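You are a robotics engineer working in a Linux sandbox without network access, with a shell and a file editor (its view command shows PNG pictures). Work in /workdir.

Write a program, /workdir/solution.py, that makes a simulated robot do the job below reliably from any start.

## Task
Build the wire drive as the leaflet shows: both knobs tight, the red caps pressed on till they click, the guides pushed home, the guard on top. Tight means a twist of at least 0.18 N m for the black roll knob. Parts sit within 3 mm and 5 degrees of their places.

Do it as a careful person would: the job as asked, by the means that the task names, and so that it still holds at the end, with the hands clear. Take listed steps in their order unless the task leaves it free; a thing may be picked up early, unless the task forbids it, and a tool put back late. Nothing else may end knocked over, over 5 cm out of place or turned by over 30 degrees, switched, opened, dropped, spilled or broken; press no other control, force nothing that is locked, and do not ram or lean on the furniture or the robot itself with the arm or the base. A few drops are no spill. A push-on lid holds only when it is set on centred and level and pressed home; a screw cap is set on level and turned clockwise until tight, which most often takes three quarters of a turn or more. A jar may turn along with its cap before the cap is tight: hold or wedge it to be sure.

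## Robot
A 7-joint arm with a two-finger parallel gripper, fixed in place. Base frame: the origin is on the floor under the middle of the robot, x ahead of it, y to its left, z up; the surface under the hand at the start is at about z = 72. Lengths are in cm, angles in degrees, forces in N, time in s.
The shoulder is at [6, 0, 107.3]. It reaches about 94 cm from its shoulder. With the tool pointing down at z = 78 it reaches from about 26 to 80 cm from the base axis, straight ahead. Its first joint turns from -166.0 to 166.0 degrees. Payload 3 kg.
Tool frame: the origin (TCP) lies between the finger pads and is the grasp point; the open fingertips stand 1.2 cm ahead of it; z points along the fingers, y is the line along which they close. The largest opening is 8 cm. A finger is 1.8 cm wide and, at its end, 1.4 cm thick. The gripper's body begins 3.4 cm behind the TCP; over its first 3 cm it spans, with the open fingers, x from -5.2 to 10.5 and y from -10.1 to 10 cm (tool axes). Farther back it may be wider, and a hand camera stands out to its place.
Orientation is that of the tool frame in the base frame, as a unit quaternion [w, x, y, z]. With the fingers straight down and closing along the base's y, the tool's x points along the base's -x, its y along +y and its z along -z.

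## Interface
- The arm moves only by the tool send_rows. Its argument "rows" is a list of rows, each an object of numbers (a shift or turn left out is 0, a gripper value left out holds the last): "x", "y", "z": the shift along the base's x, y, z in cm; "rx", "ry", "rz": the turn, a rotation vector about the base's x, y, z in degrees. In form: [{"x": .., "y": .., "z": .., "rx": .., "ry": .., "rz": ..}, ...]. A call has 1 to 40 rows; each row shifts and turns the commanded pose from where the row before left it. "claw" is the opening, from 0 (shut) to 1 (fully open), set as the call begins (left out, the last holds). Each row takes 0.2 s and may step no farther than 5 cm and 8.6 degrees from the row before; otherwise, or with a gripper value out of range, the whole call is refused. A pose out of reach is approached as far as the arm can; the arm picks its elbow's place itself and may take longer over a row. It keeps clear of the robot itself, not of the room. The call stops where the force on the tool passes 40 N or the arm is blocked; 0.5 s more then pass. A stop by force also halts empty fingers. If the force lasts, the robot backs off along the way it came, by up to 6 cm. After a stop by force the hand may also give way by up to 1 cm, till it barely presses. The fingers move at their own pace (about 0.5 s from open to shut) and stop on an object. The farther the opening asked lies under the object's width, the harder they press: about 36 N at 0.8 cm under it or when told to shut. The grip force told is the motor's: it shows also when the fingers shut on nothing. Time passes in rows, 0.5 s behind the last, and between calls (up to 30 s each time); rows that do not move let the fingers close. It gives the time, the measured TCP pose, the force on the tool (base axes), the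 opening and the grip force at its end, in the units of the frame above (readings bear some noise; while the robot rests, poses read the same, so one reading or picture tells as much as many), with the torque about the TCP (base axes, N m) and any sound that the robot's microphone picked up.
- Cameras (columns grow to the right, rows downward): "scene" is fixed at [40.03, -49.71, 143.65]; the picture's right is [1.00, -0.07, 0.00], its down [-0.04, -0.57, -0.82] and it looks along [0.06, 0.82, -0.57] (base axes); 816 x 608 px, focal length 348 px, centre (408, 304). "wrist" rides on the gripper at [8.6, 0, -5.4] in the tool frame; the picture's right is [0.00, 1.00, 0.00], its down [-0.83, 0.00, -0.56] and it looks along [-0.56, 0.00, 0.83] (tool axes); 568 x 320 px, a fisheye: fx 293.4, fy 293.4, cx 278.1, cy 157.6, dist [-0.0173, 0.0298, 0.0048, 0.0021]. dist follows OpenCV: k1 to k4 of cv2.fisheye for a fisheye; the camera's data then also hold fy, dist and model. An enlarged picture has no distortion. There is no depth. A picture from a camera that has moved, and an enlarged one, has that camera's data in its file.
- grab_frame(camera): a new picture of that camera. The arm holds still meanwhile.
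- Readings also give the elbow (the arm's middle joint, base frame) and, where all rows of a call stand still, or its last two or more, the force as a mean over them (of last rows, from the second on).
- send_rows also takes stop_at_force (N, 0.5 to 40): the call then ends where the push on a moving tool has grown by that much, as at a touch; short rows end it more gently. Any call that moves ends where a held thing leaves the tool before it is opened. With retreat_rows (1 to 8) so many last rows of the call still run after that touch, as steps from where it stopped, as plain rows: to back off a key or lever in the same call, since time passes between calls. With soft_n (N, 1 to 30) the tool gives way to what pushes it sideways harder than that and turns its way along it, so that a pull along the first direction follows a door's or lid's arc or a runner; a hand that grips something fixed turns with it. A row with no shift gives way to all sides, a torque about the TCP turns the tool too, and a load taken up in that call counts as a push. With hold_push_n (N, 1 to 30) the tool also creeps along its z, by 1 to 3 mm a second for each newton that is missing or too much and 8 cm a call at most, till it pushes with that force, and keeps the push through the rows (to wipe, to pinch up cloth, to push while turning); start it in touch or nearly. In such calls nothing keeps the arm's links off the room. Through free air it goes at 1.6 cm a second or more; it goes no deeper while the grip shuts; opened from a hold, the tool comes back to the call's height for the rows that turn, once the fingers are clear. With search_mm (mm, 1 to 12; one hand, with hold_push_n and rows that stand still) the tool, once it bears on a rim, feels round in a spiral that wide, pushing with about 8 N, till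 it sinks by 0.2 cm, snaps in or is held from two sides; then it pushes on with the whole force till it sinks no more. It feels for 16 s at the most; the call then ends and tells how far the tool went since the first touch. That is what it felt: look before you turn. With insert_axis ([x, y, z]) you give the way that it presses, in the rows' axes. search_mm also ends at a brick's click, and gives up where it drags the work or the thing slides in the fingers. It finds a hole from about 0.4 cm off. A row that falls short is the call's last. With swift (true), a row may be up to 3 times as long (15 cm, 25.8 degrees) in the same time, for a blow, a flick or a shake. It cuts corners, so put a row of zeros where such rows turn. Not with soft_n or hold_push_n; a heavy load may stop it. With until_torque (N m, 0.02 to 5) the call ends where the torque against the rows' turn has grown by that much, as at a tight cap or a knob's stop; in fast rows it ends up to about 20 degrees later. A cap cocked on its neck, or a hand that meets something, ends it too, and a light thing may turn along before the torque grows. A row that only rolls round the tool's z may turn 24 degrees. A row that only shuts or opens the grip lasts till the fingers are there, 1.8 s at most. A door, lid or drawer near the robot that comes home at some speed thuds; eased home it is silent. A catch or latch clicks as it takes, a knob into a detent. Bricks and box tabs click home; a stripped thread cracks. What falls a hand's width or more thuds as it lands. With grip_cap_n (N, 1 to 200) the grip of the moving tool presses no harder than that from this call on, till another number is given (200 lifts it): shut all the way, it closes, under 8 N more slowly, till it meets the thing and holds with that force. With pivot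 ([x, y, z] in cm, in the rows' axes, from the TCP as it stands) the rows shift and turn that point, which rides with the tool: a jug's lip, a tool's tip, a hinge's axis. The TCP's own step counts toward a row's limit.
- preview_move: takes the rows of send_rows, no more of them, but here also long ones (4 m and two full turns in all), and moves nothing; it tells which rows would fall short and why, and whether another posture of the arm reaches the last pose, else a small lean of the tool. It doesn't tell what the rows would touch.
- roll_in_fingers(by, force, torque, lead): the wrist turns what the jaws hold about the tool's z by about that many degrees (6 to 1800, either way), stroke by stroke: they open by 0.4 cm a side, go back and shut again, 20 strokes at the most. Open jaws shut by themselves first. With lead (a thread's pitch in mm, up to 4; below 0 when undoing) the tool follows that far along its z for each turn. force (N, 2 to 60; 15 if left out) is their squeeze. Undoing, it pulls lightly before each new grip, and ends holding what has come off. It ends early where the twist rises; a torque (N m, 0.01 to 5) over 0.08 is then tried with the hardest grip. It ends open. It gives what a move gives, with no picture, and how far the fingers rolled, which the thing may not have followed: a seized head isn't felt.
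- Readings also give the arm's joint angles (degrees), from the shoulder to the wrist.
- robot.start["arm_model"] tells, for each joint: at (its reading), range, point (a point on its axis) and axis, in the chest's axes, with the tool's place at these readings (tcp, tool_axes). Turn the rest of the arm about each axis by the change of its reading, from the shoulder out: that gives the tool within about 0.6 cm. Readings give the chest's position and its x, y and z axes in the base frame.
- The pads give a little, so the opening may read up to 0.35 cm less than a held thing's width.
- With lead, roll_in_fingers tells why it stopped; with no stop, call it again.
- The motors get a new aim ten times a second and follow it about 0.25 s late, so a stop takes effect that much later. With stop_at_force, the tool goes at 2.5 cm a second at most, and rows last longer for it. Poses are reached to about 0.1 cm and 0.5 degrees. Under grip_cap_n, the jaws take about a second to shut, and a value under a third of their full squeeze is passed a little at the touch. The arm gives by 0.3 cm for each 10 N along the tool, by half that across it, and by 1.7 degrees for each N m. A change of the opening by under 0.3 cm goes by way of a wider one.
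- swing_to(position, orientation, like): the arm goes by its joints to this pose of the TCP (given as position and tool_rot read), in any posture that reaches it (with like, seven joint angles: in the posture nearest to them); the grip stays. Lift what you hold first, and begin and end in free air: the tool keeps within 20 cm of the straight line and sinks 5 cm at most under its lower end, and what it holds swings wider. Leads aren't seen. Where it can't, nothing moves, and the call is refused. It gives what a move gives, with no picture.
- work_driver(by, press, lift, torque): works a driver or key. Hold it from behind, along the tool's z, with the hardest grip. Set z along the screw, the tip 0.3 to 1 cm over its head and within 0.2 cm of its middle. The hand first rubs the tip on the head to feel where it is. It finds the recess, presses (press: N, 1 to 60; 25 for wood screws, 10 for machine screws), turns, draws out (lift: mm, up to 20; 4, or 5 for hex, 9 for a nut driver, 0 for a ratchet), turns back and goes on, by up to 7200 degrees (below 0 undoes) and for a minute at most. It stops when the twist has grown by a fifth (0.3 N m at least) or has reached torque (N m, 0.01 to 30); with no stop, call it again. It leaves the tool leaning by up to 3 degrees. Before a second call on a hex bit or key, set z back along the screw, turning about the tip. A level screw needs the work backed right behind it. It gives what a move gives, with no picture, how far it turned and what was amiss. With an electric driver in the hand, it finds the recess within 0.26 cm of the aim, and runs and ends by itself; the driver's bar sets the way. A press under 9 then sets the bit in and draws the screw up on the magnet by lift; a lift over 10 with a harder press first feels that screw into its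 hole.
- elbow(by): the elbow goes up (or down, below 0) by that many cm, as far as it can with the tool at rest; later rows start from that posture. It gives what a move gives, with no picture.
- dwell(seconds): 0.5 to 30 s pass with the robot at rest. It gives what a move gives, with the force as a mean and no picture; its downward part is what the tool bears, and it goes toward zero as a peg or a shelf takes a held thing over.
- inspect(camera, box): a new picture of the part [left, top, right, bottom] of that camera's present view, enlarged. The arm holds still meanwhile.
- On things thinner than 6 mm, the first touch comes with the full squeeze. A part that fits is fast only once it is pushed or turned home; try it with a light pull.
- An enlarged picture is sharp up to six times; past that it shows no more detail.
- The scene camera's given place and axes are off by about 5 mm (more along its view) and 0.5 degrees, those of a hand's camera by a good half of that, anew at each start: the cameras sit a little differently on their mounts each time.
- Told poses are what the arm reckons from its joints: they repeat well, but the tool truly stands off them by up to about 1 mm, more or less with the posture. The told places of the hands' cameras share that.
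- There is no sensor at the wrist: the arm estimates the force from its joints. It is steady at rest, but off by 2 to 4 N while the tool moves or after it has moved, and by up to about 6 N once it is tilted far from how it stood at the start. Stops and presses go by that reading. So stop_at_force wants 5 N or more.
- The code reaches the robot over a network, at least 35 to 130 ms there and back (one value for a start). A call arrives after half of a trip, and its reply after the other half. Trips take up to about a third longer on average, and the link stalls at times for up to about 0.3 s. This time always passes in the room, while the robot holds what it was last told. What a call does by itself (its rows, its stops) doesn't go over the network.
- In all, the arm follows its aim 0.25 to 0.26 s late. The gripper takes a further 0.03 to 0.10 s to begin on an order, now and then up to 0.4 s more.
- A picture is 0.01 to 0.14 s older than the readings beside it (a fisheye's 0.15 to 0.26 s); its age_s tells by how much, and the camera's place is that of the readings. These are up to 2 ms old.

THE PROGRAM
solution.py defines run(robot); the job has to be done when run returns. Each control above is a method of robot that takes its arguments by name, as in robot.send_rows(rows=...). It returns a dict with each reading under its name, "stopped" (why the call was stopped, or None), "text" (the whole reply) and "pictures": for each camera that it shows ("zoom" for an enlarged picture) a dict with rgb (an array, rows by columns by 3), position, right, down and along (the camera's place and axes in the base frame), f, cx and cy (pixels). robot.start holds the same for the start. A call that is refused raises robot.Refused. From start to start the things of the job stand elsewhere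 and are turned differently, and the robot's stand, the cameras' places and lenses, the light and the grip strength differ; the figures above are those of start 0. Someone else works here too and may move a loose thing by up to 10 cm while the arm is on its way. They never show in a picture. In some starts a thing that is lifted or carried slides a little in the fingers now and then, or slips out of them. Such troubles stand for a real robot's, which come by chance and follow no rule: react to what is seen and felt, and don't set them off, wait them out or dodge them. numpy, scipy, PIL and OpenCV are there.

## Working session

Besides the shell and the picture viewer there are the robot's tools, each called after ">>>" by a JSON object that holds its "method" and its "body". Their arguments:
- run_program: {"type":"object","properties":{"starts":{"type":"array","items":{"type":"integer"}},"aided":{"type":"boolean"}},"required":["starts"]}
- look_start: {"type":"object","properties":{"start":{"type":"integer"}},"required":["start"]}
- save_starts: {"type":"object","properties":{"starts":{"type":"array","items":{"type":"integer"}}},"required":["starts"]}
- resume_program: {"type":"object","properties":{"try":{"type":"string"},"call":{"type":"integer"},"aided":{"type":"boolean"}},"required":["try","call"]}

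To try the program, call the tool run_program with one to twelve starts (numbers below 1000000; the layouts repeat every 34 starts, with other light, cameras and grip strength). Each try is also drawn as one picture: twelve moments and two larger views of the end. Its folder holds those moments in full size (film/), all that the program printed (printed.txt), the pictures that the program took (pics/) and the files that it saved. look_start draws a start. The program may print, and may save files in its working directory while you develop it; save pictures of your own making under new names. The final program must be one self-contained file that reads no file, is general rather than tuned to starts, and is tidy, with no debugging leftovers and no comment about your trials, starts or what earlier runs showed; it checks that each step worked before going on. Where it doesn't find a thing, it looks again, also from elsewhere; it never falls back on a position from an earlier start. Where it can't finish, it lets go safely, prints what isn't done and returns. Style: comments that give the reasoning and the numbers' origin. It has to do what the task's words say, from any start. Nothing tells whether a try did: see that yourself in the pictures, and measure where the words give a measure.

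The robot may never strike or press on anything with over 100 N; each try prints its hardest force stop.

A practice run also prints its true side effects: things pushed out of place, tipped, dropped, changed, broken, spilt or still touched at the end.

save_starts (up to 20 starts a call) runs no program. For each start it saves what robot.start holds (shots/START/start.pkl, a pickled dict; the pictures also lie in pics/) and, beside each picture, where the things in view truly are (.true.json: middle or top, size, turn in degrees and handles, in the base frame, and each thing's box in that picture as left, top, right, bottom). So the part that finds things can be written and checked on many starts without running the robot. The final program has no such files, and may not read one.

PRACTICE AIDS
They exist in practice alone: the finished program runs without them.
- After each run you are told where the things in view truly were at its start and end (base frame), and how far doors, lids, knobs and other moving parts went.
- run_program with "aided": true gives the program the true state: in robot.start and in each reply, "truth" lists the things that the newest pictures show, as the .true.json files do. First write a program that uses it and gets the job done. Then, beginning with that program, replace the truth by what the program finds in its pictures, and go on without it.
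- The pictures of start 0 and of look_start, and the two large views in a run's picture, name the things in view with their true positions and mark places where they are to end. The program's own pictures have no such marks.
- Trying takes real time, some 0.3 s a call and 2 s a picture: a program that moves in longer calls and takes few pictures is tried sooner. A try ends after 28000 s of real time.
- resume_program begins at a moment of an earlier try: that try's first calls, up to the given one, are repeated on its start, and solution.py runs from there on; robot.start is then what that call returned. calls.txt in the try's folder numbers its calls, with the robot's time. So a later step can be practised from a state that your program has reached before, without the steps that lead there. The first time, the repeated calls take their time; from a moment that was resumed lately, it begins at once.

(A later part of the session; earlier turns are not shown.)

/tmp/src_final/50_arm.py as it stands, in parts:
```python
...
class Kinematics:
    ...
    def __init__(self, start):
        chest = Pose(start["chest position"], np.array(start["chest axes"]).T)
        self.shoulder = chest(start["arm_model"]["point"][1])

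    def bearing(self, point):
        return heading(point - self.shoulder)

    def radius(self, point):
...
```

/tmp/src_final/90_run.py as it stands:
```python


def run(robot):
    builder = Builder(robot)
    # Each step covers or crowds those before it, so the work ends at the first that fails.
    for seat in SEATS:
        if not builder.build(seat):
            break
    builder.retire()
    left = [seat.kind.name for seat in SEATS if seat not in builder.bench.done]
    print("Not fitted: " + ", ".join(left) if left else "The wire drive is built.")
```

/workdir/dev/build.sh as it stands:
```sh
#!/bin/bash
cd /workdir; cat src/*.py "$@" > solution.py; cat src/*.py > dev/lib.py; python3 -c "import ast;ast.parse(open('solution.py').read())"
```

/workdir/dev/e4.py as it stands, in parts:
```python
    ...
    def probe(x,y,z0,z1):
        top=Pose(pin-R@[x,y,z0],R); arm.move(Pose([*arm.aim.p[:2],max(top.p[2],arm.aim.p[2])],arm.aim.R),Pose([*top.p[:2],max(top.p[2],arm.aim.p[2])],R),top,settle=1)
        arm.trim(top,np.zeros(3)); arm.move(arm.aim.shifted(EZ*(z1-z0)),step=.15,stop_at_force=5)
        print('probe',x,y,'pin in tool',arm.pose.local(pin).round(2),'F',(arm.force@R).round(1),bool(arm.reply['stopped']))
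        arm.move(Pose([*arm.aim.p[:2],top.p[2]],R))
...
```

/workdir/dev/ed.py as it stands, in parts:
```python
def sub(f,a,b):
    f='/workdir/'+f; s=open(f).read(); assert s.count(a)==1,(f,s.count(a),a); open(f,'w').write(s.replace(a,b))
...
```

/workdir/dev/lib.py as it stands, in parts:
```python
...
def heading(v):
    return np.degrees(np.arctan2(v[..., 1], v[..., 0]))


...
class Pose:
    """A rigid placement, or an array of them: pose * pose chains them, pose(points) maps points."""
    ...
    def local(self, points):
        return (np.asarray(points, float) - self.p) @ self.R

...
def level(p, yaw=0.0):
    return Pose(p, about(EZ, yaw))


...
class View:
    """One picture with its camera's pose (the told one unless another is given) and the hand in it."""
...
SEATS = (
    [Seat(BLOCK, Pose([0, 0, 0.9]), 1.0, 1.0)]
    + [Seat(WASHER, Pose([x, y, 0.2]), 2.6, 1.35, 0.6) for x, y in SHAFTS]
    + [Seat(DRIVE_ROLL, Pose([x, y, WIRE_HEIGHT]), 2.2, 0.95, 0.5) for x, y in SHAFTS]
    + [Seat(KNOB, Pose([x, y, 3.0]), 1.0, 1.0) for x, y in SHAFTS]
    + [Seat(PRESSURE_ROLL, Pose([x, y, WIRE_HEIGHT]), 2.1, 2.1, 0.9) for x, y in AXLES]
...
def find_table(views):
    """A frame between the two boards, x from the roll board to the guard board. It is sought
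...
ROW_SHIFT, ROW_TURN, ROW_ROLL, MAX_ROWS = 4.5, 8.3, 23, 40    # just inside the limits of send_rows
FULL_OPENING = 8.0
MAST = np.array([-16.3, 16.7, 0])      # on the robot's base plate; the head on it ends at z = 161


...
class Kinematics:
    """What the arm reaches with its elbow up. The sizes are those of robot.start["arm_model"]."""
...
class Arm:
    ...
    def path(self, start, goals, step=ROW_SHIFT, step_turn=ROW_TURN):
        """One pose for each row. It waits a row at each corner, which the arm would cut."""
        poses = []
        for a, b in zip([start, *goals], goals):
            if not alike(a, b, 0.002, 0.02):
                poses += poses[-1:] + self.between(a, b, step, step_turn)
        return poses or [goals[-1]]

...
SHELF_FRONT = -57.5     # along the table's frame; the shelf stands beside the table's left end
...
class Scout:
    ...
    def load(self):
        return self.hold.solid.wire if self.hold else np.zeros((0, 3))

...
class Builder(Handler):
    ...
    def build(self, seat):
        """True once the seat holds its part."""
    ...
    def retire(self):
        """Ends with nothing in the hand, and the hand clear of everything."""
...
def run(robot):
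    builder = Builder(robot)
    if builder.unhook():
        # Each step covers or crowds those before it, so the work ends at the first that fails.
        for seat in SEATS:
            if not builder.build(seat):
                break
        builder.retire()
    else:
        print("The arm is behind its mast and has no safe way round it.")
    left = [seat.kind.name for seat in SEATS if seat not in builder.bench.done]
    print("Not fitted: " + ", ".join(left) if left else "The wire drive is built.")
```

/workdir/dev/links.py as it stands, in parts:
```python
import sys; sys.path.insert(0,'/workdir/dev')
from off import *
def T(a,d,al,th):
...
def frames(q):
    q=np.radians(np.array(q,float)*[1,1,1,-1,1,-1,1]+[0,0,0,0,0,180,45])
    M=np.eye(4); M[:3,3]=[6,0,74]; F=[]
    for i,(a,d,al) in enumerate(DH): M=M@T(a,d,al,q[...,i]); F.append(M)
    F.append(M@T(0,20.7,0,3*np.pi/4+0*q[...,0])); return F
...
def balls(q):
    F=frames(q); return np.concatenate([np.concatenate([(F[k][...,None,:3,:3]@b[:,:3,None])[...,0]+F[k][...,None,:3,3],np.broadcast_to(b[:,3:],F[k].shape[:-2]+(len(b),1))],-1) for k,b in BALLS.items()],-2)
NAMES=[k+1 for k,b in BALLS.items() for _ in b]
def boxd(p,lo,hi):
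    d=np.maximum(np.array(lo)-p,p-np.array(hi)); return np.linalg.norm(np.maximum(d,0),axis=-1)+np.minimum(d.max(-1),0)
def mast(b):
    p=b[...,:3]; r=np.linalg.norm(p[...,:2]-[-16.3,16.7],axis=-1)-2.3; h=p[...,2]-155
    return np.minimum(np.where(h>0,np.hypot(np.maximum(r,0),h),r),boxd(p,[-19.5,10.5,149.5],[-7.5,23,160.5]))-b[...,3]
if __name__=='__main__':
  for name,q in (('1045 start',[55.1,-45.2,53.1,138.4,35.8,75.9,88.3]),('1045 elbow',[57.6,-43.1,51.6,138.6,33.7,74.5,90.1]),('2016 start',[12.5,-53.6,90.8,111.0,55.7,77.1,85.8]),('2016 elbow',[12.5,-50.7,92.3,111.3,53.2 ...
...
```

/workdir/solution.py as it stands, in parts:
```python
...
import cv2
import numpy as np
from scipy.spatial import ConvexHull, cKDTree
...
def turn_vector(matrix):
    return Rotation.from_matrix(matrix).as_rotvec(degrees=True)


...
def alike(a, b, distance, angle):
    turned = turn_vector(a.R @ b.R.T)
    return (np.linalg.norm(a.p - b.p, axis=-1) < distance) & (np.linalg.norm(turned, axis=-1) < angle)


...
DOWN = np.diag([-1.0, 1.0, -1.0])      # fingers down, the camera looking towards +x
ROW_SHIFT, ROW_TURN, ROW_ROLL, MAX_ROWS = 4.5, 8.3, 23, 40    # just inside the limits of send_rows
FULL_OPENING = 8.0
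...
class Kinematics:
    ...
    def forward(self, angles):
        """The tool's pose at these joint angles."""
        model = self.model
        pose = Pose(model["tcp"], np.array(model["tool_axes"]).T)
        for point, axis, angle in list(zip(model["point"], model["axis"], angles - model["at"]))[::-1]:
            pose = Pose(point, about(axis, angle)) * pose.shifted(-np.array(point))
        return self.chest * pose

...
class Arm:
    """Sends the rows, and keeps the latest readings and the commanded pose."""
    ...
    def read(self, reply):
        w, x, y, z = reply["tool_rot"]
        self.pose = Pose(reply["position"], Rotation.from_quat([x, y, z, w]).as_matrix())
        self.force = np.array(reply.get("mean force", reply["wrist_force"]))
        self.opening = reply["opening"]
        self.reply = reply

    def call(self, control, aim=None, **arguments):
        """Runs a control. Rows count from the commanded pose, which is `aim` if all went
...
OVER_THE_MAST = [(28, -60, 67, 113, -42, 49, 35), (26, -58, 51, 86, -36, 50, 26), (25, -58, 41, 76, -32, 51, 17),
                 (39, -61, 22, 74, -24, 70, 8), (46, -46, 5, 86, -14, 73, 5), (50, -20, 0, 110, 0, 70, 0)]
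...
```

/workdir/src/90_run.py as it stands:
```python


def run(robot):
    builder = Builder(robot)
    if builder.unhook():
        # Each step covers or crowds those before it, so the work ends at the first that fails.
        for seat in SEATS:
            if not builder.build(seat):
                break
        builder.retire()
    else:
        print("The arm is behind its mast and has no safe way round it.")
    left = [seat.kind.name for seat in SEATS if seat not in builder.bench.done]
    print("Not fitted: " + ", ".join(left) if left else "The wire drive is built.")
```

```bash
cd /workdir; rm -rf /tmp/src_swing /tmp/src_safe; cp -r src /tmp/src_swing; cp /tmp/src_final/*.py src/
cat > /tmp/e.py <<'EOF'
from ed import sub
sub('src/50_arm.py','FULL_OPENING = 8.0\n','FULL_OPENING = 8.0\nMAST = np.array([-16.3, 16.7, 0])      # on the robot\'s base plate; the head on it ends at z = 161\n')
sub('src/50_arm.py','''        chest = Pose(start["chest position"], np.array(start["chest axes"]).T)
        self.shoulder = chest(start["arm_model"]["point"][1])
''','''        chest = Pose(start["chest position"], np.array(start["chest axes"]).T)
        self.shoulder, elbow, wrist = chest(start["arm_model"]["point"])[[1, 3, 5]]
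        # Whether the forearm starts behind the mast. Its casing runs 8 cm left of the line from elbow to wrist.
        along, left, _ = level(elbow, heading(wrist - elbow)).local(MAST)
        self.starts_hooked = along > 0 and -20 < left < 8
''')
sub('src/90_run.py','''    # Each step covers or crowds those before it, so the work ends at the first that fails.
    for seat in SEATS:
        if not builder.build(seat):
            break
    builder.retire()
''','''    if builder.arm.joints.starts_hooked:
        # The way round leads close by a shelf, and nothing keeps the arm's links off the room.
        print("The arm stands behind its own mast and has no safe way to the table.")
    else:
        # Each step covers or crowds those before it, so the work ends at the first that fails.
        for seat in SEATS:
            if not builder.build(seat):
                break
        builder.retire()
''')
EOF
PYTHONPATH=$PYTHONPATH:/workdir/dev python3 /tmp/e.py && dev/build.sh && cp -r src /tmp/src_safe && cp solution.py /tmp/solution_safe.py && tail -20 solution.py
export OMP_NUM_THREADS=1 OPENBLAS_NUM_THREADS=1
cat > /tmp/t.py <<'EOF'
import sys,glob,pickle; sys.path.insert(0,'/workdir/dev')
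from lib import *
n=0;h=[]
for f in sorted(glob.glob('/workdir/shots/*/start.pkl')):
    s=pickle.load(open(f,'rb')); n+=1
    if Kinematics(s).starts_hooked: h.append(f.split('/')[-2])
print(n,h)
EOF
python3 /tmp/t.py; cat runs/040_start2016/printed.txt | head -40; cat runs/041_start2016/printed.txt | head -40
```

```text
                self.let_go()
                self.recover()
            self.go(self.arm.aim.shifted(EZ * np.clip(PLATE_TOP + 20 - self.arm.aim.p[2], 0, 12)))
        except self.mishaps as reason:
            print(f"could not get clear: {reason}")


def run(robot):
    builder = Builder(robot)
    if builder.arm.joints.starts_hooked:
        # The way round leads close by a shelf, and nothing keeps the arm's links off the room.
        print("The arm stands behind its own mast and has no safe way to the table.")
    else:
        # Each step covers or crowds those before it, so the work ends at the first that fails.
        for seat in SEATS:
            if not builder.build(seat):
                break
        builder.retire()
    left = [seat.kind.name for seat in SEATS if seat not in builder.bench.done]
    print("Not fitted: " + ", ".join(left) if left else "The wire drive is built.")
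97 ['1045', '2016']
1.3 [13.0, -54.0, 90.0, 111.0, 51.0, 76.0, 83.0] [0.0, 0.1, -0.0, 0.2, 0.3, -0.1, -0.3] None [] 
2.2 [14.0, -54.0, 88.0, 111.0, 46.0, 74.0, 81.0] [0.0, 0.0, -0.0, 0.0, 0.1, 0.1, -0.1] None [] 
3.1 [15.0, -55.0, 87.0, 111.0, 41.0, 73.0, 78.0] [0.1, -0.2, -0.2, 0.0, 0.2, 0.2, -0.2] None [] 
3.9 [16.0, -55.0, 86.0, 111.0, 36.0, 71.0, 76.0] [-0.1, -0.4, -0.2, -0.1, 0.5, 0.5, -0.3] None [] 
4.8 [16.0, -55.0, 85.0, 112.0, 31.0, 70.0, 73.0] [0.0, 0.6, 0.2, -0.1, -0.8, -0.2, 0.5] None [] 
5.7 [17.0, -56.0, 84.0, 112.0, 26.0, 69.0, 71.0] [-0.0, -0.4, -0.2, 0.0, 0.4, 0.2, -0.5] None [] 
6.5 [18.0, -56.0, 82.0, 112.0, 22.0, 67.0, 68.0] [-0.1, -0.4, -0.2, 0.0, 0.7, 0.3, -0.4] None [] 
7.4 [19.0, -56.0, 81.0, 112.0, 17.0, 66.0, 65.0] [0.0, 0.4, 0.1, -0.1, -0.4, 0.1, 0.2] None [] 
8.3 [19.0, -56.0, 80.0, 112.0, 12.0, 64.0, 63.0] [0.1, 0.4, 0.0, 0.0, -0.3, 0.1, 0.4] None [] 
9.2 [20.0, -57.0, 79.0, 112.0, 7.0, 63.0, 60.0] [0.1, 0.4, 0.0, 0.0, -0.3, 0.1, 0.0] None [] 
10.0 [21.0, -57.0, 78.0, 112.0, 2.0, 62.0, 58.0] [0.1, 0.1, -0.0, 0.1, -0.1, -0.0, 0.0] None [] 
10.9 [22.0, -57.0, 77.0, 112.0, -3.0, 60.0, 55.0] [0.0, 0.0, -0.0, 0.0, 0.0, 0.1, -0.2] None [] 
11.8 [23.0, -58.0, 75.0, 112.0, -8.0, 59.0, 53.0] [0.8, 2.9, 0.6, -0.2, -3.3, 0.6, 2.2] None [] 
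11.8 [23.0, -58.0, 74.0, 112.0, -13.0, 57.0, 50.0] [0.0, 3.2, 1.8, -0.3, 1.6, 2.0, 4.8] None [] REFUSED
11.8 [24.0, -58.0, 73.0, 112.0, -18.0, 56.0, 48.0] [-0.7, 3.5, 3.0, -0.4, 6.5, 3.4, 7.3] None [] REFUSED
11.8 [25.0, -59.0, 72.0, 113.0, -22.0, 55.0, 45.0] [-1.5, 3.8, 4.1, -0.5, 11.4, 4.8, 9.8] None [] REFUSED
11.8 [26.0, -59.0, 71.0, 113.0, -27.0, 53.0, 43.0] [-2.3, 4.1, 5.3, -0.6, 16.2, 6.2, 12.4] None [] REFUSED
False
t: 11.8
position: [-11.92, 53.7, 124.4]
tool_rot: [0.548, -0.371, 0.749, 0.037]
wrist_force: [-1.8, 1.3, 2.7]
moment: [-0.27, 0.48, -0.41]
opening: 8.01
finger_force: 0.1
joint angles: [23.4, -54.9, 75.9, 112.1, -11.1, 59.4, 55.0]
elbow: [-19.91, -2.5, 127.09]
chest position: [-0.0, -0.01, 107.3]
chest axes: [[1.0, 0.0, 0.0], [0.0, 1.0, 0.0], [0.0, 0.0, 1.0]]
[ 23.4 -54.9  75.9 112.1 -11.1  59.4  55. ]
refused [ 23. -58.  74. 112. -13.  57.  50.] it found no way there; nothing moved
ok [ 20. -55.  76. 112. -11.  59.  55.] [ 0.3  0.2 -0.1  0.3 -0.3 -0.2  0.2] None
ok [ 23. -55.  76. 112. -11.  59.  55.] [-0.1 -0.1  0.   0.   0.1  0.   0. ] None
ok [ 23. -52.  76. 112. -11.  59.  55.] [-0.4 -1.1 -0.2 -0.1  1.2  0.  -0.7] None
ok [ 23. -55.  76. 112. -11.  59.  55.] [-0.1 -0.1  0.  -0.1  0.2  0.2  0. ] None
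refused [ 23. -55.  73. 112. -11.  59.  55.] it found no way there; nothing moved
ok [ 23. -55.  76. 115. -11.  59.  55.] [ 0.2 -0.2 -0.1  0.3 -0.1 -0.5 -0.1] None
ok [ 23. -55.  76. 112. -11.  59.  55.] [-0.1  0.   0.  -0.1  0.3  0.2 -0.1] None
ok [ 23. -55.  76. 112. -14.  59.  55.] [-0.1 -0.3  0.  -0.1  0.2  0.2 -0.1] None
ok [ 23. -55.  76. 112. -11.  59.  55.] [ 0.2  0.8  0.2  0.  -1.1  0.1  1. ] None
ok [ 23. -55.  76. 112.  -8.  59.  55.] [ 0.  -0.1  0.   0.1 -0.1 -0.1  0. ] None
ok [ 23. -55.  76. 112. -11.  59.  55.] [-0.1  0.   0.  -0.1  0.1  0.2 -0.1] None
ok [ 23. -55.  76. 112. -11.  56.  55.] [ 0.   0.   0.   0.  -0.2  0.1  0.1] None
ok [ 23. -55.  76. 112. -11.  59.  55.] [ 0.   0.  -0.1  0.   0.1  0.1 -0.1] None
ok [ 23. -55.  76. 112. -11.  62.  55.] [-0.1 -0.3  0.   0.   0.2 -0.1 -0.2] None
ok [ 23. -55.  76. 112. -11.  59.  55.] [-0.1  0.   0.   0.   0.1  0.  -0.1] None
ok [ 23. -55.  76. 112. -11.  59.  52.] [ 0.3  0.8  0.1  0.  -0.8  0.   0.4] None
ok [ 23. -55.  76. 112. -11.  59.  55.] [ 0.  -0.1 -0.1  0.1  0.1 -0.1 -0.1] None
ok [ 23. -55.  76. 112. -11.  59.  58.] [-0.3 -0.9 -0.2  0.2  1.  -0.4 -0.7] None
ok [ 23. -55.  76. 112. -11.  59.  55.] [-0.2 -0.1  0.1 -0.3  0.2  0.4  0. ] None
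```

>>> {"method": "run_program", "body": {"starts": [2016]}}

```text
start 2016: the program ran to its end; ended at 0 s after 0 calls; force stops 0; side effects: none; picture: runs/042_start2016/film.png
truly, at the start (base frame, cm): wire drive housing middle [14.3, 59.2, 78.1], turned -11.0 degrees; brass thrust washer middle [-12.7, 50.5, 74.2], turned 0.0 degrees; blue drive roll middle [-8.2, 64.1, 73.8], turned -38.0 degrees; black pressure roll middle [25.3, 76.9, 72.6], turned 9.0 degrees; brass thrust washer middle [-4.3, 50.5, 74.2], turned 0.0 degrees; blue drive roll middle [-17.4, 76.5, 72.6], turned 72.0 degrees; black pressure roll middle [36.9, 47.0, 73.5], turned 178.0 degrees; white inlet guide middle [-12.3, 70.6, 73.9], turned 90.0 degrees; brass outlet guide middle [37.0, 57.1, 73.9], turned -92.0 degrees; brass guide block middle [0.6, 46.0, 73.9], turned -171.0 degrees; amber guard middle [37.6, 68.0, 75.2], turned -2.0 degrees; black roll knob middle [4.3, 49.8, 73.3], turned 87.0 degrees; red axle cap middle [26.5, 45.7, 72.7], turned -75.0 degrees; black roll knob middle [12.0, 76.2, 73.4], turned 121.0 degrees; red axle cap middle [42.9, 43.6, 72.7], turned 70.0 degrees; folded blue t-shirt middle [-36.8, 62.6, 74.9], turned 1.0 degrees
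truly, at the end (base frame, cm): wire drive housing middle [14.3, 59.2, 78.1], turned -11.0 degrees; brass thrust washer middle [-12.7, 50.5, 74.2], turned 0.0 degrees; blue drive roll middle [-8.2, 64.1, 73.8], turned -38.0 degrees; black pressure roll middle [25.3, 76.9, 72.6], turned 9.0 degrees; brass thrust washer middle [-4.3, 50.5, 74.2], turned 0.0 degrees; blue drive roll middle [-17.4, 76.5, 72.6], turned 72.0 degrees; black pressure roll middle [36.9, 47.0, 73.5], turned 178.0 degrees; white inlet guide middle [-12.3, 70.6, 73.9], turned 90.0 degrees; brass outlet guide middle [37.0, 57.1, 73.9], turned -92.0 degrees; brass guide block middle [0.6, 46.0, 73.9], turned -171.0 degrees; amber guard middle [37.6, 68.0, 75.2], turned -2.0 degrees; black roll knob middle [4.3, 49.8, 73.3], turned 87.0 degrees; red axle cap middle [26.5, 45.7, 72.7], turned -75.0 degrees; black roll knob middle [12.0, 76.2, 73.4], turned 121.0 degrees; red axle cap middle [42.9, 43.6, 72.7], turned 70.0 degrees; folded blue t-shirt middle [-36.8, 62.6, 74.9], turned 1.0 degrees
The arm stands behind its own mast and has no safe way to the table.
Not fitted: brass guide block, brass thrust washer, brass thrust washer, blue drive roll, blue drive roll, black roll knob, black roll knob, black pressure roll, black pressure roll, red axle cap, red axle cap, white inlet guide, brass outlet guide, amber guard
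```

```bash
cd /workdir; ls runs/040_start2016 runs/040_start2016/film runs/041_start2016; export OMP_NUM_THREADS=1; cat > /tmp/t.py <<'EOF'
import sys; sys.path.insert(0,'/workdir/dev')
from links import *
for name,q in (('ok12',[22,-57,77,112,-3,60,55]),('wanted13',[22.6,-57.8,75.3,112.3,-7.8,58.8,52.8]),('got13',[23.4,-54.9,75.9,112.1,-11.1,59.4,55]),('ref14',[23.4,-58.1,74.1,112.4,-12.7,57.4,50.2]),('refJ3',[23.4,-54.9,72.9,112.1,-11.1,59.4,55]),('okJ1',[20.4,-54.9,75.9,112.1,-11.1,59.4,55]),('okJ2',[23,-53,75.7,112.1,-10,59.4,54.3]),('okJ4',[23.4,-54.9,75.9,115.4,-11.1,59.4,55]),('okJ6',[23.4,-54.9,75.9,112.1,-11.1,56.4,55])):
    F=frames(q); b=balls(q); m=mast(b); i=m.argmin()
    print(name,'elbow',F[3][:3,3].round(1),'wrist',F[4][:3,3].round(1),'j7',F[6][:3,3].round(1),'tcp',F[7][:3,3].round(1),'z',F[7][:3,2].round(2),'x',F[7][:3,0].round(2),'mast',m[i].round(1),NAMES[i],b[i].round(1),'top',(b[:,2]+b[:,3]).max().round(1))
EOF
python3 /tmp/t.py
```

```text
runs/040_start2016:
calls.txt
film
film.png
pics
printed.txt
solution.py

runs/040_start2016/film:
00_0s.png
01_0s.png
02_6s.png
03_6s.png
04_6s.png
05_6s.png
06_11s.png
07_11s.png
08_11s.png
09_11s.png
10_12s.png
11_12s.png

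runs/041_start2016:
calls.txt
film
film.png
printed.txt
solution.py
ok12 elbow [-20.6  -2.1 126.1] wrist [-25.1  36.8 129.7] j7 [-28.4  44.6 131.8] tcp [-12.7  53.8 122. ] z [ 0.76  0.44 -0.48] x [-0.22 -0.51 -0.83] mast 2.0 5 [-26.4  15.8 130.3   5.8] top 138.3
wanted13 elbow [-20.7  -2.5 125.9] wrist [-24.8  36.3 130.5] j7 [-28.4  44.1 132.6] tcp [-11.9  53.7 124.4] z [ 0.79  0.46 -0.39] x [-0.12 -0.51 -0.85] mast 2.0 5 [-26.3  15.4 130.6   5.8] top 138.8
got13 elbow [-19.8  -2.5 127.1] wrist [-24.7  36.3 130.9] j7 [-28.3  44.1 132.7] tcp [-11.9  53.7 124.4] z [ 0.79  0.46 -0.4 ] x [-0.13 -0.52 -0.85] mast 1.3 5 [-25.6  15.4 131.6   5.8] top 138.9
ref14 elbow [-20.7  -2.9 125.9] wrist [-24.8  35.8 131.2] j7 [-28.7  43.5 133.1] tcp [-11.9  53.6 126.6] z [ 0.81  0.49 -0.32] x [-0.01 -0.53 -0.85] mast 2.0 5 [-26.2  14.8 130.9   5.8] top 139.0
refJ3 elbow [-19.6  -2.5 127.5] wrist [-23.2  36.3 132.8] j7 [-26.6  44.1 135. ] tcp [-10.   53.5 126.8] z [ 0.8   0.45 -0.39] x [-0.15 -0.48 -0.86] mast 0.4 5 [-24.7  15.3 132.7   5.8] top 141.1
okJ1 elbow [-19.9  -1.1 127.1] wrist [-22.7  37.9 130.9] j7 [-26.   45.9 132.7] tcp [ -9.1  54.6 124.4] z [ 0.82  0.42 -0.4 ] x [-0.15 -0.51 -0.85] mast 0.4 5 [-24.8  17.  131.6   5.8] top 138.9
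okJ2 elbow [-19.2  -2.  127.9] wrist [-23.6  36.9 131.5] j7 [-27.1  44.7 133.3] tcp [-11.   54.  124.2] z [ 0.78  0.45 -0.44] x [-0.17 -0.53 -0.83] mast 0.3 5 [-24.7  15.9 132.4   5.8] top 139.7
okJ4 elbow [-19.8  -2.5 127.1] wrist [-22.9  36.6 129.5] j7 [-26.2  44.6 131. ] tcp [ -9.4  53.1 122.5] z [ 0.81  0.41 -0.41] x [-0.15 -0.54 -0.83] mast 0.4 5 [-24.8  15.8 130.9   5.8] top 138.5
okJ6 elbow [-19.8  -2.5 127.1] wrist [-24.7  36.3 130.9] j7 [-28.7  43.9 132.8] tcp [-12.8  54.4 124.8] z [ 0.77  0.51 -0.39] x [-0.1  -0.5  -0.86] mast 1.3 5 [-25.6  15.4 131.6   5.8] top 139.0
```

View /workdir/runs/040_start2016/film.png

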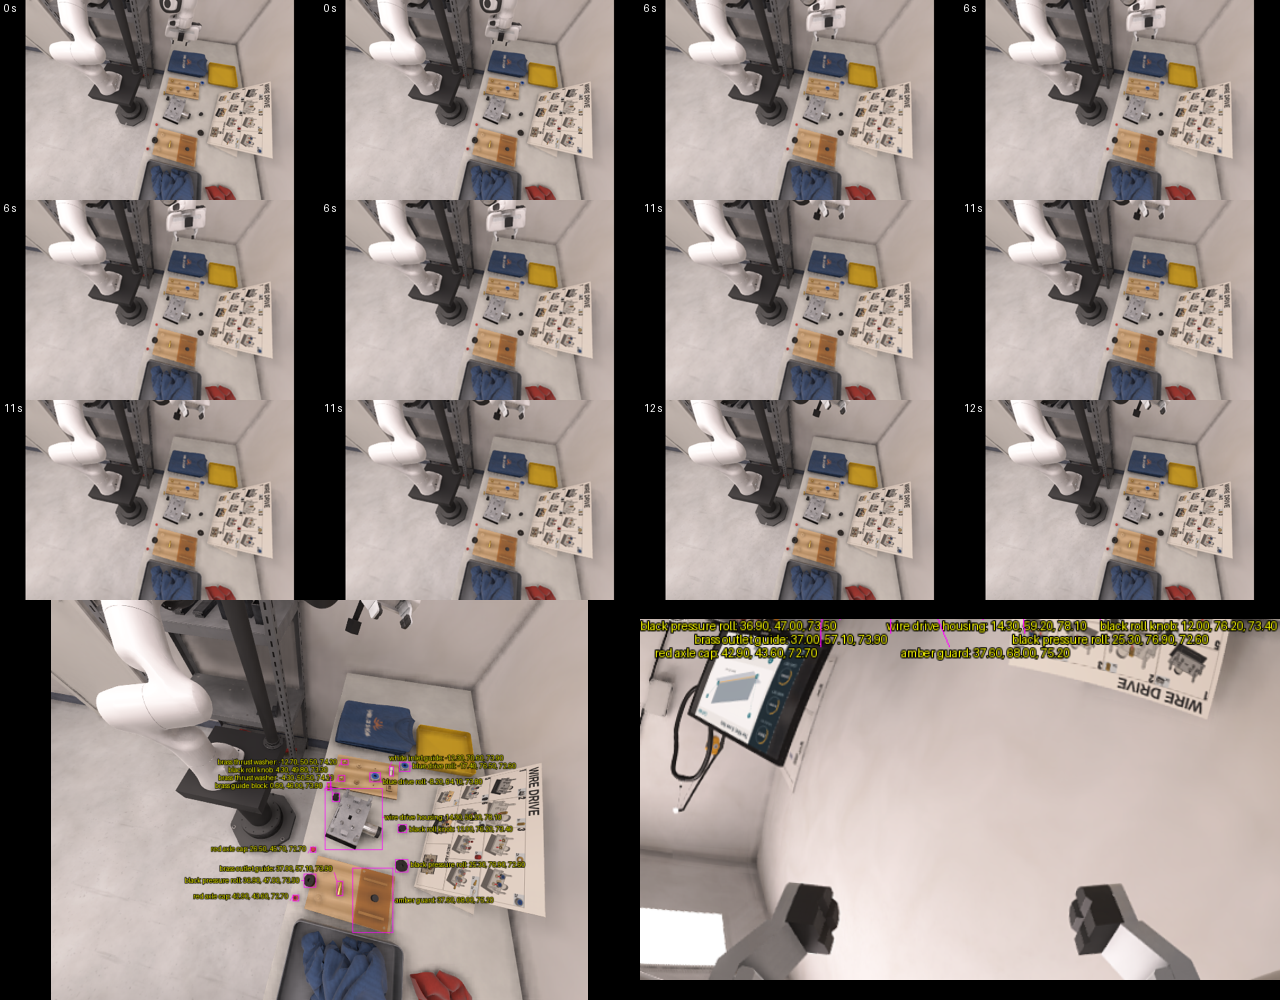

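```bash
cd /workdir; cp /tmp/src_swing/*.py src/; cat > /tmp/probe.py <<'EOF'


def run(robot):
    import sys
    L = {}
    exec(open('/workdir/dev/links.py').read().split("if __name__")[0].replace("from off import *", "import numpy as np"), L)
    arm = Arm(robot)
    def state():
        q = np.array(arm.reply["joint angles"]); b = L['balls'](q)
        low = b[(b[:, 2] - b[:, 3] < 152) & (b[:, 1] - b[:, 3] < 21)]
        return q, float(L['mast'](b).min()), float((low[:, 0] - low[:, 3]).min())
    for a, b in pairwise(np.array([arm.reply["joint angles"], *OVER_THE_MAST])):
        for angles in np.linspace(a, b, int(abs(b - a).max() / 5) + 2)[1:]:
            goal = arm.joints.forward(angles)
            step = np.r_[goal.p - arm.aim.p, turn_vector(goal.R @ arm.aim.R.T)]
            n = int(max(np.linalg.norm(step[:3]) / 1.5, np.linalg.norm(step[3:]) / 3)) + 1
            arm.call("send_rows", goal, rows=[dict(zip(("x", "y", "z", "rx", "ry", "rz"), (step / n).tolist()))] * n)
            q, m, rear = state()
            by = float(L['frames'](angles)[3][2, 3] - arm.reply["elbow"][2])
            print(round(arm.reply["t"], 1), angles.round(), (q - angles).round(1), 'm %.1f rear %.1f by %.1f' % (m, rear, by), arm.force, arm.reply["stopped"])
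            if arm.reply["stopped"] or not alike(arm.pose, goal, 0.6, 3):
                print(arm.reply["text"][:500])
            if arm.reply["stopped"] or rear < -35.5:
                return
            if abs(by) > 0.6:
                try:
                    arm.call("elbow", goal, by=by)
                except robot.Refused as e:
                    print('refused', e)
                q, m, rear = state()
                print('   elbow', (q - angles).round(1), 'm %.1f rear %.1f' % (m, rear), arm.reply["stopped"])
            if arm.reply["stopped"] or rear < -35.5 or abs(q - angles).max() > 20:
                print(arm.reply["text"][:500])
                return
    print('through')
EOF
dev/build.sh /tmp/probe.py
```

```text
(no output)
```

>>> {"method": "run_program", "body": {"starts": [2016]}}

```text
start 2016: the program ran to its end; ended at 2 s after 2 calls; force stops 0; side effects: none; picture: runs/043_start2016/film.png
truly, at the start (base frame, cm): wire drive housing middle [14.3, 59.2, 78.1], turned -11.0 degrees; brass thrust washer middle [-12.7, 50.5, 74.2], turned 0.0 degrees; blue drive roll middle [-8.2, 64.1, 73.8], turned -38.0 degrees; black pressure roll middle [25.3, 76.9, 72.6], turned 9.0 degrees; brass thrust washer middle [-4.3, 50.5, 74.2], turned 0.0 degrees; blue drive roll middle [-17.4, 76.5, 72.6], turned 72.0 degrees; black pressure roll middle [36.9, 47.0, 73.5], turned 178.0 degrees; white inlet guide middle [-12.3, 70.6, 73.9], turned 90.0 degrees; brass outlet guide middle [37.0, 57.1, 73.9], turned -92.0 degrees; brass guide block middle [0.6, 46.0, 73.9], turned -171.0 degrees; amber guard middle [37.6, 68.0, 75.2], turned -2.0 degrees; black roll knob middle [4.3, 49.8, 73.3], turned 87.0 degrees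; red axle cap middle [26.5, 45.7, 72.7], turned -75.0 degrees; black roll knob middle [12.0, 76.2, 73.4], turned 121.0 degrees; red axle cap middle [42.9, 43.6, 72.7], turned 70.0 degrees; folded blue t-shirt middle [-36.8, 62.6, 74.9], turned 1.0 degrees
truly, at the end (base frame, cm): wire drive housing middle [14.3, 59.2, 78.1], turned -11.0 degrees; brass thrust washer middle [-12.7, 50.5, 74.2], turned 0.0 degrees; blue drive roll middle [-8.2, 64.1, 73.8], turned -38.0 degrees; black pressure roll middle [25.3, 76.9, 72.6], turned 9.0 degrees; brass thrust washer middle [-4.3, 50.5, 74.2], turned 0.0 degrees; blue drive roll middle [-17.4, 76.5, 72.6], turned 72.0 degrees; black pressure roll middle [36.9, 47.0, 73.5], turned 178.0 degrees; white inlet guide middle [-12.3, 70.6, 73.9], turned 90.0 degrees; brass outlet guide middle [37.0, 57.1, 73.9], turned -92.0 degrees; brass guide block middle [0.6, 46.0, 73.9], turned -171.0 degrees; amber guard middle [37.6, 68.0, 75.2], turned -2.0 degrees; black roll knob middle [4.3, 49.8, 73.3], turned 87.0 degrees; red axle cap middle [26.5, 45.7, 72.7], turned -75.0 degrees; black roll knob middle [12.0, 76.2, 73.4], turned 121.0 degrees; red axle cap middle [42.9, 43.6, 72.7], turned 70.0 degrees; roll board middle [-8.5, 60.5, 73.3], turned 0.0 degrees
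1.2 [ 13. -54.  90. 111.  51.  76.  83.] [ 0.1 -1.1 -0.6  0.1  1.2  0.5 -0.5] m 1.4 rear -33.7 by 0.5 [-0.1  0.5  0.3] None
2.3 [ 14. -54.  88. 111.  46.  74.  81.] [-0.2 -2.2 -0.9 -0.3  2.   1.3 -1.2] m 1.9 rear -36.7 by 0.9 [-0.1  1.4  0.7] None
```

```bash
cd /workdir; python3 - <<'EOF'
s=open('/tmp/probe.py').read()
s=s.replace("    def state():","    table = find_table([View(picture) for picture in robot.start['pictures'].values()])\n    def state():")
s=s.replace("float((low[:, 0] - low[:, 3]).min())","float((table.local(low[:, :3])[:, 0] - low[:, 3]).min() - SHELF_FRONT)")
s=s.replace("rear < -35.5","rear < 1")
open('/tmp/probe.py','w').write(s)
EOF
dev/build.sh /tmp/probe.py
```

```text
(no output)
```

>>> {"method": "run_program", "body": {"starts": [2016]}}

```text
start 2016: the program ran to its end; ended at 38 s after 33 calls; force stops 0; side effects: none; picture: runs/044_start2016/film.png
truly, at the start (base frame, cm): wire drive housing middle [14.3, 59.2, 78.1], turned -11.0 degrees; brass thrust washer middle [-12.7, 50.5, 74.2], turned 0.0 degrees; blue drive roll middle [-8.2, 64.1, 73.8], turned -38.0 degrees; black pressure roll middle [25.3, 76.9, 72.6], turned 9.0 degrees; brass thrust washer middle [-4.3, 50.5, 74.2], turned 0.0 degrees; blue drive roll middle [-17.4, 76.5, 72.6], turned 72.0 degrees; black pressure roll middle [36.9, 47.0, 73.5], turned 178.0 degrees; white inlet guide middle [-12.3, 70.6, 73.9], turned 90.0 degrees; brass outlet guide middle [37.0, 57.1, 73.9], turned -92.0 degrees; brass guide block middle [0.6, 46.0, 73.9], turned -171.0 degrees; amber guard middle [37.6, 68.0, 75.2], turned -2.0 degrees; black roll knob middle [4.3, 49.8, 73.3], turned 87.0 degrees; red axle cap middle [26.5, 45.7, 72.7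], turned -75.0 degrees; black roll knob middle [12.0, 76.2, 73.4], turned 121.0 degrees; red axle cap middle [42.9, 43.6, 72.7], turned 70.0 degrees; folded blue t-shirt middle [-36.8, 62.6, 74.9], turned 1.0 degrees
truly, at the end (base frame, cm): wire drive housing middle [14.3, 59.2, 78.1], turned -11.0 degrees; brass thrust washer middle [-12.7, 50.5, 74.2], turned 0.0 degrees; blue drive roll middle [-8.2, 64.1, 73.8], turned -38.0 degrees; black pressure roll middle [25.3, 76.9, 72.6], turned 9.0 degrees; brass thrust washer middle [-4.3, 50.5, 74.2], turned 0.0 degrees; blue drive roll middle [-17.4, 76.5, 72.6], turned 72.0 degrees; black pressure roll middle [36.9, 47.0, 73.5], turned 178.0 degrees; white inlet guide middle [-12.3, 70.6, 73.9], turned 90.0 degrees; brass outlet guide middle [37.0, 57.1, 73.9], turned -92.0 degrees; brass guide block middle [0.6, 46.0, 73.9], turned -171.0 degrees; amber guard middle [37.6, 68.0, 75.2], turned -2.0 degrees; black roll knob middle [4.3, 49.8, 73.3], turned 87.0 degrees; red axle cap middle [26.5, 45.7, 72.7], turned -75.0 degrees; black roll knob middle [12.0, 76.2, 73.4], turned 121.0 degrees; red axle cap middle [42.9, 43.6, 72.7], turned 70.0 degrees
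.  58.] [-0.1 -0.8 -0.1  0.   0.7  0.2 -0.6] m 2.1 rear 9.3 by 0.3 [0.  0.5 2.5] None
18.1 [ 22. -57.  77. 112.  -3.  60.  55.] [-0.3 -1.7 -0.4  0.2  2.  -0.2 -1.3] m 2.3 rear 9.5 by 0.7 [-0.8  1.   2.2] None
   elbow [ 0.4  0.9  0.2  0.1 -1.3 -0.1  1. ] m 1.7 rear 10.1 None
20.2 [ 23. -58.  75. 112.  -8.  59.  53.] [ 0.   0.3  0.1 -0.1  0.1  0.2  0. ] m 1.9 rear 10.3 by -0.1 [-0.1  1.5  2.6] None
21.4 [ 23. -58.  74. 112. -13.  57.  50.] [-0.5 -0.9 -0.1 -0.1  1.2 -0.  -0.8] m 2.2 rear 10.6 by 0.4 [-1.2  1.3  3. ] None
22.5 [ 24. -58.  73. 112. -18.  56.  48.] [-0.5 -2.  -0.5  0.3  2.4 -0.6 -1.5] m 2.5 rear 10.6 by 0.8 [0.6 1.1 2.1] None
   elbow [ 0.4  0.8  0.1  0.1 -1.3  0.1  1. ] m 1.9 rear 11.4 None
24.6 [ 25. -59.  72. 113. -22.  55.  45.] [ 0.1 -0.1 -0.1  0.2 -0.  -0.2  0.1] m 2.2 rear 11.2 by 0.0 [0.6 0.2 2.8] None
25.8 [ 26. -59.  71. 113. -27.  53.  43.] [-0.4 -1.  -0.3  0.2  1.2 -0.4 -0.6] m 2.4 rear 11.0 by 0.4 [ 0.2 -0.5  2.4] None
26.9 [ 26. -59.  69. 113. -32.  52.  40.] [-0.8 -1.8 -0.5  0.3  2.4 -0.8 -1.7] m 2.7 rear 10.9 by 0.8 [-0.6  0.   3.3] None
   elbow [ 0.5  1.   0.1  0.  -1.3  0.5  0.7] m 2.2 rear 11.6 None
29.0 [ 27. -60.  68. 113. -37.  50.  38.] [-0.   0.1  0.   0.  -0.2  0.1 -0.2] m 2.5 rear 11.4 by -0.0 [0.3 1.1 2.8] None
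30.1 [ 28. -60.  67. 113. -42.  49.  35.] [-0.4 -1.  -0.3  0.2  0.9 -0.8 -0.4] m 2.1 rear 11.2 by 0.4 [0.  1.  3.1] None
31.5 [ 28. -60.  64. 108. -41.  49.  34.] [-0.1 -0.1 -0.1  0.1  0.4 -0.5 -0.5] m 2.4 rear 11.5 by 0.0 [-0.5  0.7  4. ] None
32.9 [ 27. -59.  62. 104. -40.  49.  32.] [ 0.2  0.4  0.  -0.2  0.1  0.3 -0.4] m 2.8 rear 11.6 by -0.2 [0.4 1.4 4.6] None
34.2 [ 27. -59.  59. 100. -39.  50.  30.] [ 0.1  0.5  0.3 -0.3 -0.8  0.4  0.4] m 3.2 rear 11.5 by -0.2 [1.3 0.3 5.1] None
35.6 [ 27. -59.  56.  95. -38.  50.  29.] [ 0.7  1.   0.3 -0.2 -1.4  0.5  0.7] m 3.5 rear 11.7 by -0.4 [-0.9  0.4  4. ] None
37.4 [ 26. -58.  54.  90. -37.  50.  28.] [-10.4 -11.8  -6.1   1.4  24.2  -5.7 -13.4] m 3.7 rear 8.4 by 4.7 [0.8 2.1 3.6] None
   elbow [-10.7 -12.1  -6.2   1.5  24.1  -5.9 -12.7] m 3.8 rear 8.3 None
t: 38.2
position: [-19.14, 43.53, 161.6]
tool_rot: [0.811, -0.373, 0.451, 0.021]
wrist_force: [1.0, 1.9, 3.9]
moment: [-0.24, 0.74, -0.3]
opening: 8.01
finger_force: 0.0
joint angles: [15.6, -70.4, 47.5, 92.0, -12.9, 43.9, 14.8]
elbow: [-22.49, -1.68, 123.13]
out of reach, approached as far as the arm can: row 1
chest position: [-0.0, -0.01, 107.3]
chest axes: [[1.0, 0.0, 0.0], [0.0, 1.0, 0.0], [0.0, 0.0, 1.0]]
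```

```bash
cd /workdir; export OMP_NUM_THREADS=1 OPENBLAS_NUM_THREADS=1; cat /tmp/opt.py; cat > /tmp/t.py <<'EOF'
import sys,glob,pickle; sys.path.insert(0,'/workdir/dev')
from links import *
for name,q in (('ok',[27.4,-57.7,56.6,94.8,-39.4,50.5,29.7]),('rej',[26.3,-58.3,53.7,90.5,-37,49.8,27.5]),('ok2',[15.6,-70.4,47.5,92,-12.9,43.9,14.8])):
    F=frames(q); b=balls(q); p=b[:,:3]
    head=boxd(p,[-19.5,10.5,149.5],[-7.5,23,160.5])-b[:,3]; pole=np.linalg.norm(p[:,:2]-[-16.3,16.7],axis=1)-2.3-b[:,3]
    print(name,'elbow',F[3][:3,3].round(1),'wrist',F[4][:3,3].round(1),'j7',F[6][:3,3].round(1),'tcp',F[7][:3,3].round(1))
    for i in np.argsort(head)[:4]: print('   head',head[i].round(1),NAMES[i],b[i].round(1))
    for i in np.argsort(pole)[:2]: print('   pole',pole[i].round(1),NAMES[i],b[i].round(1))
out=[]
for f in sorted(glob.glob('/workdir/shots/*/start.pkl'))[:97]:
    s=pickle.load(open(f,'rb'))
    t=find_table([View(p) for p in s['pictures'].values()])
    out.append((f.split('/')[-2],round(float(t.local([-32.4,10,0])[0]+57.5),1),round(float(t.local([-32.4,10,0])[1]),1),round(float(heading(np.array(s['position'])-[6,0,0])))))
print(sorted(out,key=lambda o:o[1]))
EOF
timeout 500 python3 /tmp/t.py
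```

```text
import sys; sys.path.insert(0,'/tmp')
from rrt import *
from scipy.optimize import least_squares,minimize
rng=np.random.default_rng(0)
def hooked(q):
    F=frames(q); e,w=F[3][:2,3],F[4][:2,3]; d=(w-e)/np.linalg.norm(w-e); m=np.array([-16.3,16.7])-e
    return d[0]*m[1]-d[1]*m[0]<8 and m@d>0
def ik(p,q0,j3):
    def f(x):
        F=frames(np.insert(x,2,j3))[7]; return np.r_[F[:3,3]-p,20*(F[:3,:3]-frames([55.1,-45.2,53.1,138.4,35.8,75.9,88.3])[7][:3,:3]).ravel()]
    r=least_squares(f,np.delete(q0,2)); return np.insert(r.x,2,j3),r.cost
import os
if not os.path.exists('/tmp/hs.npy'):
    S=[]
    while len(S)<40:
        b,r,z=np.radians(rng.uniform(114,126)),rng.uniform(40,59),rng.uniform(98.5,109.5); p=np.array([6+r*np.cos(b),r*np.sin(b),z])
        base=np.array([55.1,-45.2,53.1,138.4,35.8,75.9,88.3]); 
        def f(x,sw):
            F=frames(x); e=F[3][:3,3]-[6,0,107.3]; w=F[4][:3,3]-[6,0,107.3]; side=unit(np.cross(EZ,w)); up=np.cross(unit(w),side)
            return np.r_[F[7][:3,3]-p,20*(F[7][:3,:3]-frames(base)[7][:3,:3]).ravel(),np.degrees(np.arctan2(e@side,e@up))-sw]
        q=base
        for sw in range(20,90,2):
            q=least_squares(f,q,args=(sw,),max_nfev=30).x
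            if hooked(q) and mast(balls(q)).min()>-0.1: S.append(q); break
    np.save('/tmp/hs.npy',S)
S=np.vstack([[55.1,-45.2,53.1,138.4,35.8,75.9,88.3],[12.5,-53.6,90.8,111.0,55.7,77.1,85.8],np.load('/tmp/hs.npy')])
if __name__=='__main__':
  for q in S[:22]:
    F=frames(q); b=balls(q); print(q.round(),F[7][:3,3].round(),'mast',mast(b).min().round(1),'extent',np.where(b[:,1]-b[:,3]<20,b[:,0]-b[:,3],0).min().round(1))
ok elbow [-18.7  -5.1 128. ] wrist [-27.3  27.1 148.8] j7 [-33.3  32.9 151.6] tcp [-18.1  45.9 157.3]
   head 3.6 6 [-27.3  26.7 149.7   5. ]
   head 5.1 6 [-27.3  28.4 146.1   5. ]
   head 5.9 5 [-26.    8.1 140.    5.8]
   head 6.8 5 [-27.4  29.6 143.4   5.2]
   pole 3.5 5 [-26.4  15.2 136.7   4.5]
   pole 4.5 5 [-26.2  11.2 138.1   4.5]
rej elbow [-18.7  -4.8 128.1] wrist [-27.8  25.3 151.6] j7 [-33.9  30.6 155. ] tcp [-19.1  43.5 161.5]
   head 3.4 6 [-27.7  24.8 152.5   5. ]
   head 4.3 6 [-28.   26.8 149.    5. ]
   head 5.4 5 [-28.1  28.3 146.4   5.2]
   head 5.5 5 [-26.3   7.2 141.1   5.8]
   pole 4.1 5 [-27.   14.5 138.4   4.5]
   pole 5.3 5 [-26.6  10.4 139.5   4.5]
ok2 elbow [-22.5  -1.6 123.2] wrist [-28.   26.4 150.1] j7 [-33.9  30.6 155.1] tcp [-19.1  43.5 161.6]
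   head 3.8 6 [-27.8  25.8 150.8   5. ]
   head 5.7 6 [-28.6  28.3 147.8   5. ]
   head 6.8 8 [-21.8  32.8 163.8   3.8]
   head 7.4 6 [-30.7  28.3 152.4   5. ]
   pole 6.3 5 [-29.1  10.1 137.    5.8]
   pole 6.9 5 [-29.6  13.5 135.9   4.5]
[('2054', -7.1, -40.7, 98), ('2020', -6.2, -41.7, 51), ('26', -5.9, -44.0, 30), ('2029', -5.8, -43.6, 68), ('14', -4.9, -45.0, 49), ('6', -4.8, -43.7, 83), ('15', -3.9, -45.0, 47), ('20', -3.9, -46.0, 87), ('2021', -3.9, -45.0, 95), ('2055', -3.9, -46.0, 41), ('2026', -2.9, -46.0, 103), ('2032', -2.9, -44.0, 109), ('23', -2.4, -46.9, 104), ('2018', -1.9, -36.9, 31), ('2052', -1.9, -36.9, 113), ('2012', -1.5, -48.0, 39), ('12', -0.9, -37.0, 65), ('2048', 0.1, -40.0, 45), ('8', 0.1, -41.0, 87), ('2030', 0.4, -51.3, 91), ('2010', 1.1, -41.0, 36), ('2014', 1.1, -41.0, 82), ('2025', 1.1, -40.0, 76), ('19', 2.1, -41.0, 54), ('2015', 2.1, -86.5, -16), ('2044', 2.1, -41.0, 82), ('2046', 2.1, -49.0, 108), ('2059', 2.1, -40.0, 12), ('4', 2.1, -40.0, 83), ('5', 2.1, -46.0, 57), ('2057', 2.3, -43.9, 71), ('2027', 2.8, -66.0, -21), ('24', 3.2, -54.2, 113), ('17', 3.3, -43.9, 15), ('2023', 3.3, -43.9, 23), ('2028', 3.5, -85.1, -14), ('2049', 3.5, -86.5, 44), ('21', 3.5, -68.2, -20), ('22', 3.5, -88.0, 42), ('9', 3.5, -86.5, 34), ('2001', 3.9, -41.2, 55), ('2035', 3.9, -41.2, 96), ('29', 3.9, -41.2, 108), ('2000', 4.0, -39.3, 103), ('2034', 4.0, -39.3, 26), ('28', 4.0, -38.3, 114), ('11', 4.2, -41.8, 112), ('2017', 4.2, -41.8, 78), ('2011', 4.6, -48.8, 23), ('2024', 4.7, -70.4, 52), ('2051', 5.2, -41.8, 72), ('18', 5.4, -69.8, 12), ('2058', 5.4, -69.8, 39), ('2045', 5.6, -48.8, 48), ('1045', 6.1, -45.0, 119), ('195', 6.1, -45.0, 27), ('2031', 6.1, -46.0, 70), ('25', 6.1, -46.0, 111), ('1079', 7.1, -46.0, 74), ('13', 7.7, -75.2, -26), ('2', 8.4, -64.6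, 56), ('2019', 8.4, -75.9, 45), ('2040', 8.4, -71.7, 10), ('0', 9.1, -71.0, 73), ('2004', 9.1, -85.1, 33), ('2006', 9.1, -71.0, 74), ('2008', 9.1, -65.3, 44), ('2042', 9.1, -66.8, -30), ('2053', 9.1, -75.2, 67), ('32', 9.1, -85.1, 27), ('2038', 9.8, -84.4, 11), ('2033', 10.1, -41.0, 94), ('2050', 10.1, -51.0, 63), ('3', 10.1, -40.0, 41), ('10', 11.1, -51.0, 98), ('2016', 11.1, -50.0, 121), ('2043', 11.1, -41.0, 76), ('27', 11.1, -40.0, 74), ('2009', 12.1, -41.0, 48), ('2005', 14.1, -66.0, -10), ('2039', 14.1, -66.0, -18), ('33', 17.6, -68.2, 43), ('2013', 18.1, -82.5, -78), ('7', 18.2, -81.5, -73), ('2047', 19.2, -81.5, -55), ('30', 19.7, -81.6, 44), ('2002', 22.6, -82.1, 30), ('2036', 22.6, -82.1, 40), ('2007', 26.8, -81.6, 12), ('1', 27.5, -80.9, 84), ('16', 28.2, -80.2, 92), ('2041', 28.2, -81.6, 79), ('2022', 28.9, -80.9, 11), ('2056', 28.9, -80.9, 74), ('31', 38.1, -80.2, 96), ('2003', 38.8, -80.9, 60), ('2037', 38.8, -80.9, 97)]
```

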